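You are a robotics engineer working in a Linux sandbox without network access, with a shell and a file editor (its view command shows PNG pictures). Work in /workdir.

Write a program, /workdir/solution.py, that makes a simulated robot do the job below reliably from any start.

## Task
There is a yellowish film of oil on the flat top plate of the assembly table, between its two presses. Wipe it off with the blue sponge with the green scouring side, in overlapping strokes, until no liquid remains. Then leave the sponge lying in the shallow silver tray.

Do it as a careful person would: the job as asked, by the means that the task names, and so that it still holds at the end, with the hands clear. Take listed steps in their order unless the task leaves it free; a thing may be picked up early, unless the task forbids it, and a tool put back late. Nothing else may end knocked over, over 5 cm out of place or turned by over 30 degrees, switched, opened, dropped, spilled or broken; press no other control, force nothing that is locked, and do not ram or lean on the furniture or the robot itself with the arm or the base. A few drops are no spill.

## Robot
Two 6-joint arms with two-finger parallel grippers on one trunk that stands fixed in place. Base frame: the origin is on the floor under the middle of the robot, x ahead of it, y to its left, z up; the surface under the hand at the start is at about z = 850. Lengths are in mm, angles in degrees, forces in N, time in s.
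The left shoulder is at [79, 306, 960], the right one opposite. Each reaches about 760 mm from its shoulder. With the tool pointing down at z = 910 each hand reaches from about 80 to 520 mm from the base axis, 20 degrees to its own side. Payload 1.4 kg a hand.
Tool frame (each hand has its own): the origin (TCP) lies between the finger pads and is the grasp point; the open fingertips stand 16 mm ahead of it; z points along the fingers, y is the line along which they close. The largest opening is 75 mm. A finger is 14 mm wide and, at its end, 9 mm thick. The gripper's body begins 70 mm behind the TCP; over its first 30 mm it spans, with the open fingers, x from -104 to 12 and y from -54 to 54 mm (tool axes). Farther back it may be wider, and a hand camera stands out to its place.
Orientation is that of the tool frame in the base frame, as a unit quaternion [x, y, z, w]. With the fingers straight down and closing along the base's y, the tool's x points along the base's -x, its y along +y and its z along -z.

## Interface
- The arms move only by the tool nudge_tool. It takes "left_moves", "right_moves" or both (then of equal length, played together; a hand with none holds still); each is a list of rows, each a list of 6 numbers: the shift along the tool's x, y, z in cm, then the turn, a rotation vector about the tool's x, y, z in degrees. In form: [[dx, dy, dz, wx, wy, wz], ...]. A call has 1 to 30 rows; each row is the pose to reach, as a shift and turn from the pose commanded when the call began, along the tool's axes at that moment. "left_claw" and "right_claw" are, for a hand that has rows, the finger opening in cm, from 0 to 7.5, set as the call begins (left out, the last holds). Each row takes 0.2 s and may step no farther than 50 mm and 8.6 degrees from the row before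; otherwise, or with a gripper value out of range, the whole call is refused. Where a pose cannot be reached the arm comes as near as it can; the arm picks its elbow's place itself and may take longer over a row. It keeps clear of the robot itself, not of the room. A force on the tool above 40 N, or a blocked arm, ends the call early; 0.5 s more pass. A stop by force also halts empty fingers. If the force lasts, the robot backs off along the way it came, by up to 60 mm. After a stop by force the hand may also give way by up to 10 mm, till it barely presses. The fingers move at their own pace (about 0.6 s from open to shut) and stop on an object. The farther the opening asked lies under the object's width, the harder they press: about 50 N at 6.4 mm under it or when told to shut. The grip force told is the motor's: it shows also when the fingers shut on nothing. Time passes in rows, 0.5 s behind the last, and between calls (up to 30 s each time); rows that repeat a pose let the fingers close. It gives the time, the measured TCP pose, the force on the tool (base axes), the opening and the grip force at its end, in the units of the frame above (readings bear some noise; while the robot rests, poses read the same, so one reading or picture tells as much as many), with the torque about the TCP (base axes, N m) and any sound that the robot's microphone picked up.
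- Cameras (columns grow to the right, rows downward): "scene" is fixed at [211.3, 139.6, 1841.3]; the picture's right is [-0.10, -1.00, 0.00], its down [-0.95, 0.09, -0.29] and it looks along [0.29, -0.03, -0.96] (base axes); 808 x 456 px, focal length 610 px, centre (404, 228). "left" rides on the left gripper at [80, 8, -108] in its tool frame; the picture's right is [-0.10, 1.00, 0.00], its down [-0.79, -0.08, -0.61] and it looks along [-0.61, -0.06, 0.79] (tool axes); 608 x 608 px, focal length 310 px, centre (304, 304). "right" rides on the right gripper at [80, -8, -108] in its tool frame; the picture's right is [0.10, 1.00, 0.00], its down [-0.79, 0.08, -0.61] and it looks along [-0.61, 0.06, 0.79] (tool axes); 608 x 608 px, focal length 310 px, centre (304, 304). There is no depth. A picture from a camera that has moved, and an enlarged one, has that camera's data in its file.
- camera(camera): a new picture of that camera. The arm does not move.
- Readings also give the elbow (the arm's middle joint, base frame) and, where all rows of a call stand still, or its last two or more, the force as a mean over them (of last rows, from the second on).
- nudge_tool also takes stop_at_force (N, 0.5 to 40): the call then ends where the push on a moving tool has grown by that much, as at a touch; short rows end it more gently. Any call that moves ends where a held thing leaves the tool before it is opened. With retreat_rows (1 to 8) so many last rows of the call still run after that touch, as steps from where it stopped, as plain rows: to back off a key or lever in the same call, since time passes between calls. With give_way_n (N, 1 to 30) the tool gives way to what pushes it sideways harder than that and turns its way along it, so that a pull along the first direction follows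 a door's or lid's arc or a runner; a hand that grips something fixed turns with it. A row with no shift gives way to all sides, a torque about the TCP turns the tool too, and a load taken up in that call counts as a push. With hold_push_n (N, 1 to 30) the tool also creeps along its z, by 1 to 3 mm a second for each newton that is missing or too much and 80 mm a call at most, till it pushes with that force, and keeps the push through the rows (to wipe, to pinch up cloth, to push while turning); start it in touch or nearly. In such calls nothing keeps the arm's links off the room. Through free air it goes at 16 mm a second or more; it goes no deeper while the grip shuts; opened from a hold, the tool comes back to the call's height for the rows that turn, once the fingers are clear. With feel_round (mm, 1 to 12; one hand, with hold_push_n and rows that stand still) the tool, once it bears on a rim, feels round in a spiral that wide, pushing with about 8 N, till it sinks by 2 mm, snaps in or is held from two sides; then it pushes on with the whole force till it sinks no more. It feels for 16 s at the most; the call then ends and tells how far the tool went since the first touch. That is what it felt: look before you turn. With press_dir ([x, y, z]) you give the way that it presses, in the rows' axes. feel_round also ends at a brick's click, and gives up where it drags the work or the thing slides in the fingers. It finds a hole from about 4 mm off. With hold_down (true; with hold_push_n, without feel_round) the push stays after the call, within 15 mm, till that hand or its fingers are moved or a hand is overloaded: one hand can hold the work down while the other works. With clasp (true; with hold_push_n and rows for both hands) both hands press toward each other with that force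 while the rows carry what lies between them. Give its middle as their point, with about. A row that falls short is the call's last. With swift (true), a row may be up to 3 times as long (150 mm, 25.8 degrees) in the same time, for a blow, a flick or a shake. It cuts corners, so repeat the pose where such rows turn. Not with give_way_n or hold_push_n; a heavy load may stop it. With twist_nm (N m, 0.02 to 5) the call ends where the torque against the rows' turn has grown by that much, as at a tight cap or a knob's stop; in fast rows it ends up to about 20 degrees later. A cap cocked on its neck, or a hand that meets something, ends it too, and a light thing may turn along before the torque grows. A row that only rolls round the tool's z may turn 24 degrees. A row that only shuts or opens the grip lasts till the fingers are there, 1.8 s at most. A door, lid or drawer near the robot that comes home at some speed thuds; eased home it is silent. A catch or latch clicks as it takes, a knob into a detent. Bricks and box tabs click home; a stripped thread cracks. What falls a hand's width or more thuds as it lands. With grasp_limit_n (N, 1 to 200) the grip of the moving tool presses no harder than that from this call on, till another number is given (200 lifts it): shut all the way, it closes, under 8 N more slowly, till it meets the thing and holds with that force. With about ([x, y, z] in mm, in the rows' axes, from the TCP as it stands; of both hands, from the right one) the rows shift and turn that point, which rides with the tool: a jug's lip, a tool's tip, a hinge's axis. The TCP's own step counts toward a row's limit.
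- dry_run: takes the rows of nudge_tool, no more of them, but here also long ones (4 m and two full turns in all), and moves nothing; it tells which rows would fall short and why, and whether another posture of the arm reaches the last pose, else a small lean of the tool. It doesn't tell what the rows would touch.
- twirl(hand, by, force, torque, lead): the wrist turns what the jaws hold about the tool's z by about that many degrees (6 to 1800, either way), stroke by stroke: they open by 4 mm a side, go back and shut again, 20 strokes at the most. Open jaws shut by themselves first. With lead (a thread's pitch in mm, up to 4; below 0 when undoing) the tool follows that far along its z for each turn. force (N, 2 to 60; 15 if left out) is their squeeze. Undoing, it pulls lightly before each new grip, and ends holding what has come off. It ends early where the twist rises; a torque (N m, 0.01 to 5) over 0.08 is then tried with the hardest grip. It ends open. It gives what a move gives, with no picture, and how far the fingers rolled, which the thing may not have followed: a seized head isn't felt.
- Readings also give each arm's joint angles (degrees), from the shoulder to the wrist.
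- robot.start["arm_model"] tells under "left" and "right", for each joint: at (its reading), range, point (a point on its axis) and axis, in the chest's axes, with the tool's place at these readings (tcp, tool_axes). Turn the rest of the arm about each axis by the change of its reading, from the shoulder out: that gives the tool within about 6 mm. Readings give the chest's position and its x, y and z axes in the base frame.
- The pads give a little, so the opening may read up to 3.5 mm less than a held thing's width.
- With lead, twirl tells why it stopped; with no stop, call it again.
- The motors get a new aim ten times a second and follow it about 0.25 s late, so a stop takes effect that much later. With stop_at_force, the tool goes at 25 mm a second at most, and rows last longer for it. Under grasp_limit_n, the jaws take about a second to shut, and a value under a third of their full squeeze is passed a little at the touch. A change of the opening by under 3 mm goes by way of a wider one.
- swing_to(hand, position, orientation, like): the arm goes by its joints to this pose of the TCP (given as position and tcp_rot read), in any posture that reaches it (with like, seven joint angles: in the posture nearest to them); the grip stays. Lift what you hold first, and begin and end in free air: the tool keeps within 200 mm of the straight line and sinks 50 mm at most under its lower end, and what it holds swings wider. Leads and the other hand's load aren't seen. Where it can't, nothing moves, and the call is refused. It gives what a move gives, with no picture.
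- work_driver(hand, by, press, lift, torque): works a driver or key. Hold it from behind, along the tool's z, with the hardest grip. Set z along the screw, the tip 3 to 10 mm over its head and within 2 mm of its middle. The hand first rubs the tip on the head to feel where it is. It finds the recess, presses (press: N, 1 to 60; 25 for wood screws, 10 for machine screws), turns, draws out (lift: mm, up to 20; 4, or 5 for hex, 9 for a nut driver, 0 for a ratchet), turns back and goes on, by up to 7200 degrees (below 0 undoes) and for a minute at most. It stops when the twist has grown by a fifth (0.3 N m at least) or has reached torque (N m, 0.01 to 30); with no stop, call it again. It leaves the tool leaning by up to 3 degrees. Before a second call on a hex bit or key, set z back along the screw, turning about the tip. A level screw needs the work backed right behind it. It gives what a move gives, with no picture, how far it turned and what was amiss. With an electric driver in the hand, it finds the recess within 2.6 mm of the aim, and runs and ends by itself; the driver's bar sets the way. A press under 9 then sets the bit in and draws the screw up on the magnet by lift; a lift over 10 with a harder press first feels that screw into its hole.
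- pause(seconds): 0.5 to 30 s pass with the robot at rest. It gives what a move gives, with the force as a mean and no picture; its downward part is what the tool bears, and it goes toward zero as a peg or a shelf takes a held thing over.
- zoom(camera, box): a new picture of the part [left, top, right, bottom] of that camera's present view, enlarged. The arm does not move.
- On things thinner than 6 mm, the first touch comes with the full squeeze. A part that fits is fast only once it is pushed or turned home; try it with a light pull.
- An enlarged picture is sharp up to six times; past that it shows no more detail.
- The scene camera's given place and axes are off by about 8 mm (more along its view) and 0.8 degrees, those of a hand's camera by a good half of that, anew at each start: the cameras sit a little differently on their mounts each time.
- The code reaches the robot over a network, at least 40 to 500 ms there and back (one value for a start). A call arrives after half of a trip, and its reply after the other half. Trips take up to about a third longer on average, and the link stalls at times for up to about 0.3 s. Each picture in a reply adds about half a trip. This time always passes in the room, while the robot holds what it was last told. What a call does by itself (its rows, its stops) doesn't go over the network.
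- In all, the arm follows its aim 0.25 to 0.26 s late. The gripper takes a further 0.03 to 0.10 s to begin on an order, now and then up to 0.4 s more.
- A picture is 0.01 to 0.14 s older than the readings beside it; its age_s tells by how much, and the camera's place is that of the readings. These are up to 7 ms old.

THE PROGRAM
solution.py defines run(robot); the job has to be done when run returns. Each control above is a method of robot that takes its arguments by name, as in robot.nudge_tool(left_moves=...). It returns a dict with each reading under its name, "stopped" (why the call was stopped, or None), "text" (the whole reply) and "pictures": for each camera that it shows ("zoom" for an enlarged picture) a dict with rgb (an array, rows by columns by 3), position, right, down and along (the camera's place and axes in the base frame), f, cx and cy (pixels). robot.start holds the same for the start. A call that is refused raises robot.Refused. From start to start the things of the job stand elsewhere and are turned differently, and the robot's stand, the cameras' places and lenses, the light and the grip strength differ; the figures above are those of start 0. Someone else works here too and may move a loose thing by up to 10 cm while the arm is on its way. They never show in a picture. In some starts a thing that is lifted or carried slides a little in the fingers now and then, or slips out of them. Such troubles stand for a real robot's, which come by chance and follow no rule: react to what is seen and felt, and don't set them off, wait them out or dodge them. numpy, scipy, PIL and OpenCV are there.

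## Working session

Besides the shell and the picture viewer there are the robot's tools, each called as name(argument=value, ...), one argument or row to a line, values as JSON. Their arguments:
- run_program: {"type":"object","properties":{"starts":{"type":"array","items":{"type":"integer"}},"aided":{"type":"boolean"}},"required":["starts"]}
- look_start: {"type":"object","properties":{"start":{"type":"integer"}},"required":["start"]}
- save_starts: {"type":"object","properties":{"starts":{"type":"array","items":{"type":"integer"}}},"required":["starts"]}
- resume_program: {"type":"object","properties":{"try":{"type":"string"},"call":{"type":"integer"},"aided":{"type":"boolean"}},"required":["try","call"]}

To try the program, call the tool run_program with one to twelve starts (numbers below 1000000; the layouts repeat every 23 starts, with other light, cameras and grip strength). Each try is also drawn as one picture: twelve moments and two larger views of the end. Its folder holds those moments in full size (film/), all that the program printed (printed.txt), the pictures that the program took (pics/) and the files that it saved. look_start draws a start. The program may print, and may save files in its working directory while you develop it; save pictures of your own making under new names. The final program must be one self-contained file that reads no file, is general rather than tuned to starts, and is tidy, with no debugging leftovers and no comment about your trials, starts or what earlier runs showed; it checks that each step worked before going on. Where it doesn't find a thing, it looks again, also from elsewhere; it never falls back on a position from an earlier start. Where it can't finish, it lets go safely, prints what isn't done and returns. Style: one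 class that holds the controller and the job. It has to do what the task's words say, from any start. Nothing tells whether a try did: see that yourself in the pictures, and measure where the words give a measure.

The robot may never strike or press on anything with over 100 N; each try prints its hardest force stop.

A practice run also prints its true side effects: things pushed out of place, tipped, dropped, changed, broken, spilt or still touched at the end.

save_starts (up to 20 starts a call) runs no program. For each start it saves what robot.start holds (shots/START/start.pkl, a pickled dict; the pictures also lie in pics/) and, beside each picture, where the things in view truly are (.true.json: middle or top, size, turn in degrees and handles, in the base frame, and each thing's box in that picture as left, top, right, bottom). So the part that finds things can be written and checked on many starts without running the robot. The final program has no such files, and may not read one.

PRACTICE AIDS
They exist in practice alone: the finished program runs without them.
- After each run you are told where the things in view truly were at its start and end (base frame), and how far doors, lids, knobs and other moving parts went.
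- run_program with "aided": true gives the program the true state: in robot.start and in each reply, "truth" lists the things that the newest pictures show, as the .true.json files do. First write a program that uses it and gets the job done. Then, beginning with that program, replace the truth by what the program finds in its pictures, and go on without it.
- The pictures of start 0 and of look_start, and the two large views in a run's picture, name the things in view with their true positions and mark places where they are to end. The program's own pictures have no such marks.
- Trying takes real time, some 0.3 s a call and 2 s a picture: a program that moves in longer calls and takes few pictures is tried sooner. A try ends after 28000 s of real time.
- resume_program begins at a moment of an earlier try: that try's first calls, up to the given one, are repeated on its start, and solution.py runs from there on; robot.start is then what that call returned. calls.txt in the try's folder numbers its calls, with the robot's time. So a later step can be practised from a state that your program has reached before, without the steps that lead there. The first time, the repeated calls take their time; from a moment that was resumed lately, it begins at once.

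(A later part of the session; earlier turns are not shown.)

View /workdir/dev/a.png

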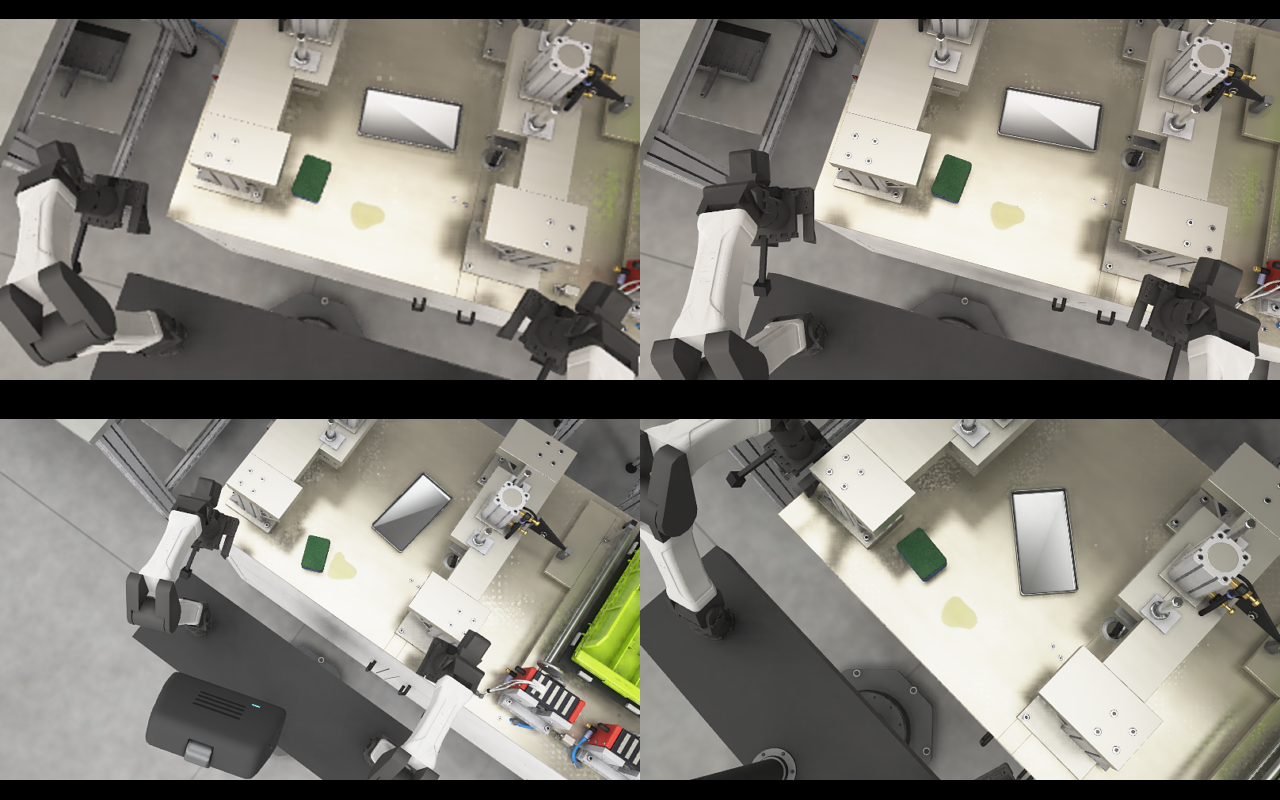

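```bash
cd /workdir/dev; ls; cat mk.sh; cat dbg.py; cat parts/a_head.py parts/b_geo.py
```

```text
a.png
b.png
ba.py
ba2.py
cams.pkl
dbg.py
enh.py
enum1.py
enum2.py
fit.py
geo.py
kin.py
lib1.py
lib2.py
m1040.png
m862.png
main.py
mk.sh
mont.py
mos.py
o0.png
o1.png
ovl.py
parts
t.py
t1.py
t2.py
tips.py
tr.pkl
v2.py
view.py
#!/bin/bash
cd /workdir/dev; cat parts/*.py > main.py
if [ "$1" = final ]; then cp main.py ../solution.py; fi
if [ "$1" = dbg ]; then cat main.py dbg.py > ../solution.py; fi


import pickle, traceback
np.set_printoptions(precision=1,suppress=True,linewidth=200)
LOG=[]; TRUTH={}; DEPTH=[0]
def note(r):
    for t in r.get('truth') or []:
        if t['name']=='sponge':
            C=np.array(t['corners']); e=[C[(i+1)%4]-C[i] for i in range(4)]; v=e[int(np.argmax([np.hypot(*v[:2]) for v in e]))]
            TRUTH['s']=np.r_[t['centre'],np.degrees(np.arctan2(v[1],v[0]))%180,t['top_z']]
        if t['name']=='weighing tray' and 'top' in t: TRUTH['t']=np.r_[t['top'][:2],t['yaw']]
class Spy:
    def __init__(s,r): s.r=r; s.start=r.start; s.Refused=r.Refused; note(r.start)
    def __getattr__(s,n):
        def f(**k):
            r=getattr(s.r,n)(**k); note(r)
            if 'reach' in r['text'] or 'sound' in r['text'] or 'heard' in r['text']: print('   !!',[l for l in r['text'].split('\n') if 'reach' in l or 'sound' in l or 'heard' in l])
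            return r
        return f
def trace(name):
    f=getattr(Wiper,name)
    def g(s,*a,**k):
        DEPTH[0]+=1
        try: out=f(s,*a,**k)
        finally: DEPTH[0]-=1
        h=a[0] if a and isinstance(a[0],str) else None; x=''
        if name in('settle','travel','go'): x='want %s err %s room %.0f'%(a[1],s.pose(h)-a[1],s.room(h,s.pose(h),s.jaws[h]))
        if name=='follow': x='err %s press %s F %s true %s'%(s.pose(h)-np.atleast_2d(a[1])[-1],a[3] if len(a)>3 else '',s.reading[h+'_force'],TRUTH.get('s'))
        if name=='sight': x='shift %s twist %s true %s'%(out[0],Rotation.from_matrix(out[1]).as_rotvec(degrees=True),TRUTH.get('s'))
        if name=='check_grip':
            m,A=s.planned_grip(); p=s.pose(h); T=tool_axes(p)
            x='off %s rot %s grip %s/%s believed %s true %s'%(A.T@(s.grip[0]-m),angles_of(A.T@s.grip[1]),s.reading[h+'_opening'],s.reading[h+'_grip_force'],np.r_[p[:3]+T@s.grip[0],angles_of(T@s.grip[1])],TRUTH.get('s'))
        if name=='locate_sponge': x='%s true %s margin %.1f truemargin %.1f'%(s.sponge,TRUTH.get('s'),tray_margin(s.tray,s.sponge),tray_margin(TRUTH['t'],TRUTH['s'][[0,1,3]]) if len(TRUTH)==2 else np.nan)
        if name=='locate_tray': x='%s true %s'%(s.tray,TRUTH.get('t'))
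        if name=='locate_table': x='%s %s'%(s.table,s.scene_error)
        if name=='locate_oil': x='%d mm2 %s'%(4*len(s.oil),(s.oil.min(0),s.oil.max(0)) if len(s.oil) else '')
        if name=='oil_left': x='%s view %.2f'%([(4*len(p),p.mean(0)) for p in out[0]],out[1])
        if name=='plan_place': x='%s price %.1f'%(out[0][1],out[1])
        if name in('hand_picture','scene_picture'):
            import inspect; LOG.append((inspect.stack()[1].function,h or 'zoom',dict(table=s.table,tray=s.tray,sponge=s.sponge,oil=s.oil,grip=s.grip,pose=s.pose(h) if h else None,time=s.reading['time_s']),{**out,'seen':out['seen'].astype(bool)} if 'seen' in out else out,dict(TRUTH))); return out
        print('%5.1f %s%s %s %s'%(s.reading['time_s'],' '*DEPTH[0],name,(h or ' ')[0],x)); return out
    setattr(Wiper,name,g)
for n in 'travel go follow sight check_grip locate_sponge locate_tray locate_table locate_oil oil_left plan_place hand_picture scene_picture register drag pick stroke step_aside place park let_go'.split(): trace(n)
def run(robot):
    try: Wiper(Spy(robot)).run()
    except Exception: print(traceback.format_exc())
    pickle.dump(LOG,open('log.pkl','wb'))
"""Wipes the oil film off the assembly table with the sponge and leaves the sponge in the tray.

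Lengths are in mm and angles in degrees. Things are located in the frame that the scene camera
reports; each hand is registered to that frame by its own camera's view of the sponge.
"""
import cv2
import numpy as np
from scipy import fft, ndimage
from scipy.optimize import least_squares
from scipy.spatial import cKDTree
from scipy.spatial.transform import Rotation

HANDS = ("right", "left")
SIDE = {"right": -1, "left": 1}
UP = np.array([0.0, 0.0, 1.0])

# The assembly table. Its frame has the origin on the front edge, midway between the presses.
TABLE_Z = 850.0
TABLE_LEFT_EDGE = 436.0
PRESS_TOP_Z = 1036.0
PRESS_TOPS = [  # x from, x to, y from, y to
    (97, 197, 193, 361), (197, 571, 223, 361), (310, 555, 154, 223), (571, 670, 193, 361),
    (99, 206, -364, -194), (206, 581, -325, -235), (310, 535, -235, -178), (581, 683, -325, -151)]
PRESS_BOLTS = [(x + dx, y + dy) for x, y in ((115, 291), (611, 301), (121, -342), (623, -289))
               for dx in (0, 39.5) for dy in (0, 39.5)]
FIXTURES = np.array([(*top, 1000, 1038) for top in PRESS_TOPS] + [
    (97, 197, 250, 370, 850, 1000), (97, 150, 205, 250, 930, 1000), (83, 198, 241, 398, 850, 872),
    (325, 555, 160, 280, 915, 1000), (333, 533, 175, 280, 1038, 1150),
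    (571, 670, 230, 370, 850, 1000),
    (83, 183, -370, -250, 850, 1000), (99, 206, -250, -215, 930, 1000),
    (58, 173, -383, -216, 850, 872),
    (320, 535, -325, -182, 915, 1000), (318, 533, -290, -205, 1038, 1150),
    (560, 683, -340, -170, 850, 1000),
    (296, 346, -260, -210, 850, 890), (45, 750, -900, -400, 850, 990)], float)

# The loose things, as half sizes.
SPONGE = np.array([47.5, 31.9, 15.0])
SPONGE_GREEN_FROM = 8.4
SPONGE_CORNER = 8.0
SPONGE_REST = 16.0
TRAY_RIM = np.array([113.5, 58.5])
TRAY_INSIDE = np.array([112.0, 57.0])
TRAY_RIM_Z = 866.0
TRAY_FLOOR_Z = 854.0

# The arms.
ARM_BASE = np.array([60.0, 300.0, 960.0])
SHOULDER, UPPER_ARM, FOREARM, WRIST_LINK = 20.0, 264.0, 252.1, 74.1
STRAIGHT_ELBOW, LEAST_BEND = 13.77, 6.23
WRIST_IN_TOOL = np.array([-44.0, 0.0, -166.3])
JOINT_LOW = np.array([-148.0, -88.0, 22.0, -88.0, 2.0, -118.0])
JOINT_HIGH = np.array([173.0, 118.0, 175.0, 88.0, 178.0, 118.0])
JOINT_STIFFNESS = np.radians([80e3, 80e3, 80e3, 10e3, 10e3, 10e3])  # N mm per degree
JOINT_LAG = np.array([0.28, 0.8, 0.75, 0.7, 0.5, 0.35])  # how far friction holds a joint back
JAWS_OPEN = 75.0
FINGER_BALLS = np.array(  # x, y of an open finger, z, radius
    [(0, 42, 8, 8), (-25, 50, -20, 12), (0, 62, -56, 14), (-45, 62, -56, 14), (-92, 62, -56, 14)],
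    float)
BODY_BALLS = np.array(
    [(92, 0, -124, 16), (45, 0, -124, 8), (-85, 0, -98, 16)]
    + [(x, y, -76, 14) for x in (0, -45, -92) for y in (-40, 0, 40)]
    + [(-44, 0, z, 31) for z in (-110, -140, -170)], float)
FINGERTIP = np.array([6.0, 38.9, 14.0])
FINGERTIP_OUTLINES = [  # in the right hand's picture: apex; rows under it with left and right edge
    ((220, 262), [(1, -2.1, 2.1), (3, -4, 4.5), (6, -6.4, 4.7), (15, -14, 5.5), (36, -32.2, 4.1)]),
    ((391, 277), [(1, -3, 3), (3, -4, 4.6), (6, -5, 6.8), (15, -7.8, 13.3), (36, -9.4, 29)])]

# The job. Offsets are from the sponge's middle: ahead, to the left, up.
TOOL_TILT = 44.0  # leaning forward gives the reach and keeps the hand under the presses' tops
GRIP = np.array([-26.0, 0.0, 7.0])
POISED = GRIP + (-4, 0, 33)
HOVER = GRIP + (-14, 0, 55)
PRESS_HEIGHT = 26.0
JAWS_HOLD, JAWS_PRESS, JAWS_RELEASE = 55.0, 36.0, 72.0
WIPE_FORCE, DRAG_FORCE = 3.0, 3.0
FREE_HEIGHT, CARRY_HEIGHT = 50.0, 28.0
ROOMY, TIGHT = 25.0, 8.0
PARK = np.array([235.0, 370.0, 935.0, 20.0, 0.0, 0.0])
FAST, STEADY, SLOW = 25.0, 11.0, 6.0  # mm a row


# ---------------------------------------------------------------- geometry and kinematics

def wrap(angle, period=360.0):
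    return (angle + period / 2) % period - period / 2


def turn(points, angle):
    """Points (x, y) or (x, y, z) turned about the vertical."""
    points, angle = np.asarray(points, float), np.radians(angle)
    cos, sin = np.cos(angle), np.sin(angle)
    x, y = points[..., 0], points[..., 1]
    parts = [x * cos - y * sin, x * sin + y * cos, *np.moveaxis(points[..., 2:], -1, 0)]
    return np.stack(np.broadcast_arrays(*parts), -1)


def from_frame(frame, points):
    """Points given in a level frame (x, y, yaw), in the frame that holds it."""
    frame = np.asarray(frame, float)
    points = turn(points, frame[..., 2])
    points[..., :2] += frame[..., :2]
    return points


def into_frame(frame, points):
    """Points as seen from a level frame (x, y, yaw)."""
    points = np.array(points, float)
    points[..., :2] -= frame[..., :2]
    return turn(points, -frame[..., 2])


def same_place(one, other):
    """Whether two level frames of a thing that is alike at both ends nearly agree."""
    return np.linalg.norm(one[:2] - other[:2]) < 5 and abs(wrap(one[2] - other[2], 180)) < 5


def attitude(angles):
    """Rotation matrices for (heading, lean to the side, pitch of the nose upward)."""
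    angles = np.asarray(angles, float)
    flat = angles.reshape(-1, 3) * [1, 1, -1]
    return Rotation.from_euler("ZXY", flat, degrees=True).as_matrix().reshape(angles.shape + (3,))


def angles_of(rotation):
    flat = Rotation.from_matrix(rotation.reshape(-1, 3, 3)).as_euler("ZXY", degrees=True)
    return (flat * [1, 1, -1]).reshape(rotation.shape[:-1])


def tool_axes(pose):
    """The tool's axes at a pose (x, y, z, heading, lean, tilt); at no tilt it points down."""
    return attitude(pose[..., 3:]) * [-1, 1, -1]


def tool_pose(position, axes):
    return np.concatenate([position, angles_of(axes * [-1, 1, -1])], -1)


def dot(a, b):
    return (a * b).sum(-1)


def solve_arm(hand, position, axes):
    """The joint angles that bring the tool there, and where shoulder, elbow and wrist then are."""
    side = SIDE[hand]
    base = ARM_BASE * [1, side, 1]
    hub = position + axes @ WRIST_IN_TOOL
    swing = np.arctan2(hub[..., 1] - base[1], hub[..., 0] - base[0])
    out = np.stack([np.cos(swing), np.sin(swing), 0 * swing], -1)
    across = np.cross(UP, out)

    def pointing(angle):
        return np.sin(angle)[..., None] * out + np.cos(angle)[..., None] * UP

    x, z = axes[..., 0], axes[..., 2]
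    pitch = np.arctan2(dot(z, out), z[..., 2]) % (2 * np.pi)
    motor = np.cross(pointing(pitch), across)
    shoulder, wrist = base + SHOULDER * out, hub - WRIST_LINK * pointing(pitch)
    ahead, above = dot(wrist - shoulder, out), wrist[..., 2] - base[2]
    cosine = (ahead ** 2 + above ** 2 - UPPER_ARM ** 2 - FOREARM ** 2) / (2 * UPPER_ARM * FOREARM)
    needed = np.arccos(np.clip(cosine, -1, 1)) - 5 * np.maximum(cosine - 1, 0)
    bend, straight = np.maximum(needed, np.radians(LEAST_BEND)), np.radians(STRAIGHT_ELBOW)
    lift = np.arctan2(ahead, above) - np.arctan2(FOREARM * np.sin(bend),
                                                 UPPER_ARM + FOREARM * np.cos(bend))
    joints = np.degrees(np.stack([
        -side * swing, lift, needed + straight, pitch - lift - bend - straight,
        np.pi / 2 + side * np.arcsin(np.clip(dot(z, across), -1, 1)),
        side * np.arctan2(dot(np.cross(motor, x), z), -dot(motor, x))], -1))
    return joints, (shoulder, shoulder + UPPER_ARM * pointing(lift), wrist, hub, motor)


def place_tool(hand, joints):
    """The tool's position and axes at these joint angles."""
    side = SIDE[hand]
    swing, lift, elbow, flex, lean, roll = np.moveaxis(np.radians(joints), -1, 0)
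    pitch, fore = lift + elbow + flex, lift + elbow - np.radians(STRAIGHT_ELBOW)
    links = ((UPPER_ARM, lift), (FOREARM, fore), (WRIST_LINK, pitch))
    ahead = SHOULDER + sum(length * np.sin(angle) for length, angle in links)
    above = sum(length * np.cos(angle) for length, angle in links)
    hub = ARM_BASE * [1, side, 1] + turn(np.stack([ahead, 0 * ahead, above], -1),
                                         np.degrees(-side * swing))
    axes = (Rotation.from_euler("ZYX", np.stack([-side * swing, pitch,
                                                 -side * (lean - np.pi / 2)], -1))
            * Rotation.from_rotvec(np.multiply.outer(-side * roll, UP))).as_matrix()
    return hub - axes @ WRIST_IN_TOOL, axes


def carry_points(position, axes, points):
    """Where points (n, 3) that ride with a frame are, for one or many places of that frame."""
    return position[..., None, :] + points @ np.swapaxes(axes, -1, -2)


def arm_balls(hand, position, axes, jaws):
    """Centres and radii of balls that cover the arm; the two fingertips come first."""
    shoulder, elbow, wrist, hub, motor = solve_arm(hand, position, axes)[1]
    fingers = FINGER_BALLS - [0, (JAWS_OPEN - jaws) / 2, 0, 0]
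    both = np.stack([fingers, fingers * [1, -1, 1, 1]], 1).reshape(-1, 4)
    tool = np.concatenate([both, BODY_BALLS])
    links = [(hub + 45 * motor, 36), (hub + 75 * motor, 36), (wrist, 42),
             ((wrist + hub) / 2 + 35 * motor, 36), (elbow, 50)]
    links += [(elbow + part * (end - elbow), 38) for end in (wrist, shoulder)
              for part in (0.2, 0.4, 0.6, 0.8)]
    centres = [carry_points(position, axes, tool[:, :3]), np.stack([at for at, _ in links], -2)]
    return np.concatenate(centres, -2), np.append(tool[:, 3], [radius for _, radius in links])


def box_distance(points, boxes):
    """Distance from each point to the nearest box (from, to on each axis); negative inside."""
    points = np.asarray(points, np.float32)
    nearest = np.full(points.shape[:-1], np.inf, np.float32)
    for box in np.asarray(boxes, np.float32):
        gaps = [np.maximum(low - points[..., axis], points[..., axis] - high)
                for axis, (low, high) in enumerate(box.reshape(-1, 2))]
        distance = np.sqrt(sum(np.maximum(gap, 0) ** 2 for gap in gaps))
        nearest = np.minimum(nearest, distance + np.minimum(np.maximum.reduce(gaps), 0))
    return nearest


def rectangle(half, step, centre=(0, 0)):
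    """Points round a rectangle, and the direction of each one's normal."""
    points, normals = [], []
    for normal, (depth, length) in zip((0, 90, 180, 270), (half, half[::-1]) * 2):
        along = np.linspace(-length, length, max(2, int(2 * length / step) + 1))
        points.append(turn(np.stack([0 * along + depth, along], -1), normal))
        normals.append(0 * along + normal)
    return np.concatenate(points) + centre, np.concatenate(normals)


def sponge_outline():
    """Points round the sponge's rounded corners, seen from above."""
    arc = turn([SPONGE_CORNER, 0], np.linspace(0, 90, 5)) + SPONGE[:2] - SPONGE_CORNER
    return np.concatenate([arc * [x, y] for x in (-1, 1) for y in (-1, 1)])


def sponge_slab(bottom):
    """Points that span the sponge from this height, above its middle, to its top."""
    outline = sponge_outline()
    inset = outline * (1 - 1 / SPONGE[:2])
    layers = ((inset, bottom), (outline, bottom + 1), (outline, SPONGE[2] - 1), (inset, SPONGE[2]))
    return np.concatenate([np.c_[ring, np.full(len(ring), z)] for ring, z in layers])


def tray_margin(tray, sponges):
    """How far inside the tray's walls sponges (x, y, yaw) lie; negative where they stick out."""
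    outline = into_frame(tray, from_frame(sponges[..., None, :], sponge_outline()))
    return (TRAY_INSIDE - np.abs(outline)).min((-1, -2))


def tray_gap(tray, sponges):
    """How far outside the tray sponges (x, y, yaw) lie; negative where they overlap it."""
    outline = from_frame(sponges[..., None, :], rectangle(SPONGE[:2], 12)[0])
    box = np.stack([-TRAY_RIM, TRAY_RIM], -1).reshape(1, 4)
    return box_distance(into_frame(tray, outline), box).min(-1)


def beside(sponges, z, offset, turned=0.0):
    """The tilted tool's poses at an offset from sponges (x, y, heading) whose middle is at z."""
    sponges, offset = np.asarray(sponges, float), np.asarray(offset, float)
    heading = sponges[..., 2] + turned
    shift = turn(offset, heading)
    return np.stack(np.broadcast_arrays(
        sponges[..., 0] + shift[..., 0], sponges[..., 1] + shift[..., 1], z + shift[..., 2],
        wrap(heading), 0.0, TOOL_TILT), -1)


def shortfall(value, wanted):
    return np.maximum(wanted - value, 0)
```

```bash
cd /workdir/dev; cat parts/c_vis.py
```

```text
# ---------------------------------------------------------------- pictures

def project(picture, points):
    offset = np.asarray(points, float) - picture["position"]
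    scale = picture["f"] / np.maximum(offset @ picture["along"], 1.0)
    return np.stack([picture["cx"] + scale * (offset @ picture["right"]),
                     picture["cy"] + scale * (offset @ picture["down"])], -1)


def grid(centre, half, step):
    """A square of points (x, y) about a centre; rows run along x."""
    line = np.arange(-half, half + step / 2, step)
    return np.stack(np.meshgrid(centre[0] + line, centre[1] + line, indexing="ij"), -1)


def top_view(picture, image, cells, z):
    """An image taken by this camera, laid out on the cells of a level plane."""
    pixels = project(picture, np.dstack([cells, np.full(cells.shape[:2], z)])) - 0.5
    return cv2.remap(image.astype(np.float32), pixels.astype(np.float32), None, cv2.INTER_LINEAR)


def grey_view(picture, cells, z):
    return np.log(top_view(picture, picture["rgb"], cells, z).mean(-1) + 30)


def edge_field(picture, cells, z, faint):
    """Edges in a level plane: their strength, turned by twice the direction of their normal."""
    grey, step = grey_view(picture, cells, z), cells[1, 0, 0] - cells[0, 0, 0]
    slope = (cv2.Scharr(grey, -1, 0, 1) + 1j * cv2.Scharr(grey, -1, 1, 0)) / (32 * step)
    seen = cv2.erode(top_view(picture, picture["seen"], cells, z), np.ones((5, 5))) > 0.99
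    return ndimage.gaussian_filter(slope ** 2 / (np.abs(slope) ** 2 + faint ** 2) * seen, 1.0)


def dot_field(picture, cells, z):
    """Places in a level plane that are darker than all of a ring round them."""
    grey = ndimage.gaussian_filter(grey_view(picture, cells, z), 1.0)
    ring = np.abs(np.linalg.norm(grid((0, 0), 4, 1), axis=-1) - 4) < 0.4
    depth = np.maximum(cv2.erode(grey, ring.astype(np.uint8)) - grey, 0)
    return ndimage.gaussian_filter(ndimage.maximum_filter(np.tanh(depth / 0.08), 3), 1.0)


def correlate(field, cells, points, weights, yaw):
    """How well a pattern of weighted points, turned by yaw, fits the field about each cell."""
    step = cells[1, 0, 0] - cells[0, 0, 0]
    size = fft.next_fast_len(len(field))
    pattern = np.zeros((size, size), np.complex64)
    np.add.at(pattern, tuple(np.round(turn(points, yaw) / step).astype(int).T), weights)
    product = fft.fft2(field.astype(np.complex64), (size, size)) * np.conj(fft.fft2(pattern))
    return fft.ifft2(product).real[:len(field), :len(field)]


def edge_fit(field, cells, outline, yaw):
    points, normals = outline
    return correlate(field, cells, points, np.exp(2j * np.radians(normals + yaw)), yaw) / len(points)


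def best_fit(scores_at, cells, centre, reach, yaws):
    """The level frame (x, y, yaw) within reach of a point that scores highest, and its score."""
    best, allowed = (None, -np.inf), np.abs(cells - centre[:2]).max(-1) <= reach
    for yaw in yaws:
        scores = np.where(allowed, scores_at(yaw), -np.inf)
        cell = np.unravel_index(scores.argmax(), scores.shape)
        if scores[cell] > best[1]:
            best = (np.append(cells[cell], yaw), scores[cell])
    return best


def sponge_colours(rgb):
    """Masks of the scouring side's green and of the foam's blue."""
    red, green, blue = np.moveaxis(cv2.GaussianBlur(rgb.astype(np.float32), (0, 0), 0.8) + 4, -1, 0)
    return (red < 0.72 * green) & (blue < 0.92 * green), (red < 0.64 * blue) & (blue > 0.92 * green)


def moved_along(picture, distance):
    return {**picture, "position": picture["position"] + distance * picture["along"]}


def find_table(picture):
    """The table's frame, from its edges, presses and bolts; the match's strength; and how far
    along its view the camera has to be moved for the sizes to come out right."""
    middle, cells = np.array([350.0, 0.0]), grid((700, 0), 690, 3)
    tops = [np.reshape(top, (2, 2)) for top in PRESS_TOPS + PRESS_TOPS[::4]]
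    outlines = [rectangle(np.ptp(top, axis=1) / 2, 4, top.mean(1) - middle) for top in tops]
    presses = [np.concatenate(part) for part in zip(*outlines)]
    front = [(0, y) for y in np.arange(-400, TABLE_LEFT_EDGE, 4)]
    left = [(x, TABLE_LEFT_EDGE) for x in np.arange(0, 400, 4)]
    plate = (np.array(front + left) - middle, np.repeat([0, 90], [len(front), len(left)]))

    def match(distance, yaws):
        moved = moved_along(picture, distance)
        high, low = (edge_field(moved, cells, z, 0.01) for z in (PRESS_TOP_Z, TABLE_Z))
        dots = dot_field(moved, cells, PRESS_TOP_Z)
        frame, score = best_fit(
            lambda yaw: (edge_fit(high, cells, presses, yaw) + edge_fit(low, cells, plate, yaw) / 4
                         + correlate(dots, cells, PRESS_BOLTS - middle, 0.025, yaw)),
            cells, (700, 0), 280, yaws)
        return np.append(from_frame(frame, -middle), frame[2]), score, distance

    frame, _, rough = max((match(distance, np.arange(-6, 6.1, 1.5))
                           for distance in range(-30, 31, 12)), key=lambda found: found[1])
    return max((match(rough + distance, frame[2] + np.arange(-1, 1.1, 0.4))
                for distance in range(-8, 9, 4)), key=lambda found: found[1])


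def find_tray(picture, centre, reach):
    """The tray's rough frame within reach of a point, from its edges; with the match's strength."""
    cells, rim = grid(centre, reach + 135, 3), rectangle(TRAY_RIM, 3)
    field = edge_field(picture, cells, (TRAY_RIM_Z + TABLE_Z) / 2, 0.03)
    return best_fit(lambda yaw: edge_fit(field, cells, rim, yaw), cells, centre, reach,
                    np.arange(0, 180, 3.0))


def refine_tray(picture, tray):
    """The tray's frame, from the bright line along its rim in an enlarged picture."""
    cells, (rim, _) = grid(tray, 150, 1), rectangle(TRAY_RIM, 1)
    lines = cv2.morphologyEx(grey_view(picture, cells, TRAY_RIM_Z), cv2.MORPH_TOPHAT, np.ones((5, 5)))
    lines *= top_view(picture, picture["seen"], cells, TRAY_RIM_Z)
    field = ndimage.gaussian_filter(np.tanh(lines / 0.4), 1.0)
    return best_fit(lambda yaw: correlate(field, cells, rim, 1 / len(rim), yaw), cells, tray, 9,
                    tray[2] + np.arange(-4, 4.1, 0.5))[0]


def find_sponge(picture, centre, reach, step, yaws, middle_z):
    """The sponge's frame within reach of a point, from its top; with the share of it seen."""
    cells, z = grid(centre, reach + 70, step), middle_z + SPONGE[2] - 2
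    green = top_view(picture, sponge_colours(picture["rgb"])[0], cells, z)
    field = green - (1 - green) * np.maximum(top_view(picture, picture["seen"], cells, z), 0.1)
    face = grid((0, 0), 48, step / 2).reshape(-1, 2)
    core = np.stack([SPONGE_CORNER - SPONGE[:2], SPONGE[:2] - SPONGE_CORNER], -1).reshape(1, 4)
    face = face[box_distance(face, core) <= SPONGE_CORNER]
    return best_fit(lambda yaw: correlate(field, cells, face, 1 / len(face), yaw), cells, centre,
                    reach, yaws)


def find_oil(picture, cells, bare, least):
    """The cells of bare table that are yellower than the table round them, and not in shadow."""
    colour = cv2.GaussianBlur(top_view(picture, picture["rgb"], cells, TABLE_Z), (0, 0), 1)
    colour = np.log(colour + 10)
    nearest = ndimage.distance_transform_edt(~bare, return_distances=False, return_indices=True)

    def excess(values, zero, scale):
        levels = np.clip(zero + scale * values[tuple(nearest)], 0, 255).astype(np.uint8)
        return values - (cv2.medianBlur(levels, 81).astype(float) - zero) / scale

    yellow = excess(colour @ [0.3, 0.7, -1.0], 100, 300)
    shade = shortfall(excess(colour[..., 1], -420, 120), -0.08)
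    return bare & (yellow - 0.5 * shade > least), yellow


def find_fingertips(picture, hand):
    """The pixels of the two open fingertips in a hand's picture, and the weaker match."""
    grey = np.log(picture["rgb"].astype(np.float32).mean(-1) + 10)
    grey = cv2.resize(grey[:, ::-1] if hand == "left" else grey, None, fx=2, fy=2)
    reach, rows, tips, strengths = 48, np.arange(2, 37, 2.0), [], []
    for apex, outline in FINGERTIP_OUTLINES:
        def window(point):
            column, row = np.round(2 * (apex + point)).astype(int)
            return grey[row - reach:row + reach + 1, column - reach:column + reach + 1]

        outline = np.array(outline)
        probes = [((0, 0), (0, -1.5))] * 5 + [
            ((np.interp(row, outline[:, 0], outline[:, edge]), row), (outward, 0))
            for row in rows for edge, outward in ((1, -1.5), (2, 1.5))]
        scores = np.mean([np.tanh((window(point + normal) - window(point - normal)) / 0.4)
                          for point, normal in np.array(probes)], 0)
        scores = cv2.GaussianBlur(scores, (0, 0), 1.5)
        cell = np.unravel_index(scores.argmax(), scores.shape)
        column, row = apex + (np.array(cell[::-1]) - reach) / 2 + 0.25
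        tips.append((grey.shape[1] / 2 - column if hand == "left" else column, row))
        strengths.append(scores.max())
    return np.array(tips), min(strengths)


def sight_line(picture, pixel):
    line = (picture["f"] * picture["along"] + (pixel[0] - picture["cx"]) * picture["right"]
            + (pixel[1] - picture["cy"]) * picture["down"])
    return line / np.linalg.norm(line)


def outside_hull(pixels, corners):
    """How far pixels lie outside the convex hull of some corners; negative inside."""
    hull = corners[cv2.convexHull(corners.astype(np.float32), returnPoints=False)[:, 0]]
    normals = turn(np.roll(hull, -1, 0) - hull, -90)
    normals /= np.linalg.norm(normals, axis=1, keepdims=True) + 1e-9
    return (pixels @ normals.T - dot(hull, normals)).max(1)


def fit_sponge(picture, centre, axes):
    """The sponge's middle and axes, fitted to its outlines in a hand's picture from a guess."""
    green, blue = sponge_colours(picture["rgb"])
    count, labels, stats, middles = cv2.connectedComponentsWithStats(green.astype(np.uint8))
    expected = project(picture, centre + SPONGE[2] * axes[:, 2])
    merit = stats[:, cv2.CC_STAT_AREA] / (1 + np.sum(((middles - expected) / 120) ** 2, axis=1))
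    if count < 2 or merit[1:].max() < 250:
        return None
    best = 1 + merit[1:].argmax()
    top = labels == best
    joined = cv2.morphologyEx((top | blue).astype(np.uint8), cv2.MORPH_CLOSE, np.ones((3, 3)))
    labels = cv2.connectedComponents(joined)[1]
    outlines = []
    for mask in (top, labels == np.bincount(labels[top]).argmax()):
        contours = cv2.findContours(mask.astype(np.uint8), cv2.RETR_EXTERNAL,
                                    cv2.CHAIN_APPROX_NONE)[0]
        contour = max(contours, key=len)[:, 0] + 0.5
        outlines.append(contour[::max(1, len(contour) // 150)])
    slabs = (sponge_slab(SPONGE_GREEN_FROM), sponge_slab(-SPONGE[2]))

    def turned(change):
        return axes @ Rotation.from_rotvec(change[3:], degrees=True).as_matrix()

    def misfit(change):
        return np.concatenate([
            outside_hull(outline, project(picture, slab @ turned(change).T + centre + change[:3]))
            for slab, outline in zip(slabs, outlines)]) + 0.5

    fit = least_squares(misfit, np.zeros(6), loss="soft_l1", f_scale=2.0, max_nfev=60)
    fit = least_squares(misfit, fit.x, loss="cauchy", f_scale=0.7, max_nfev=60)
    if np.median(np.abs(fit.fun)) > 0.5 + 0.005 * np.ptp(outlines[1], axis=0).max():
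        return None
    return centre + fit.x[:3], turned(fit.x)
```

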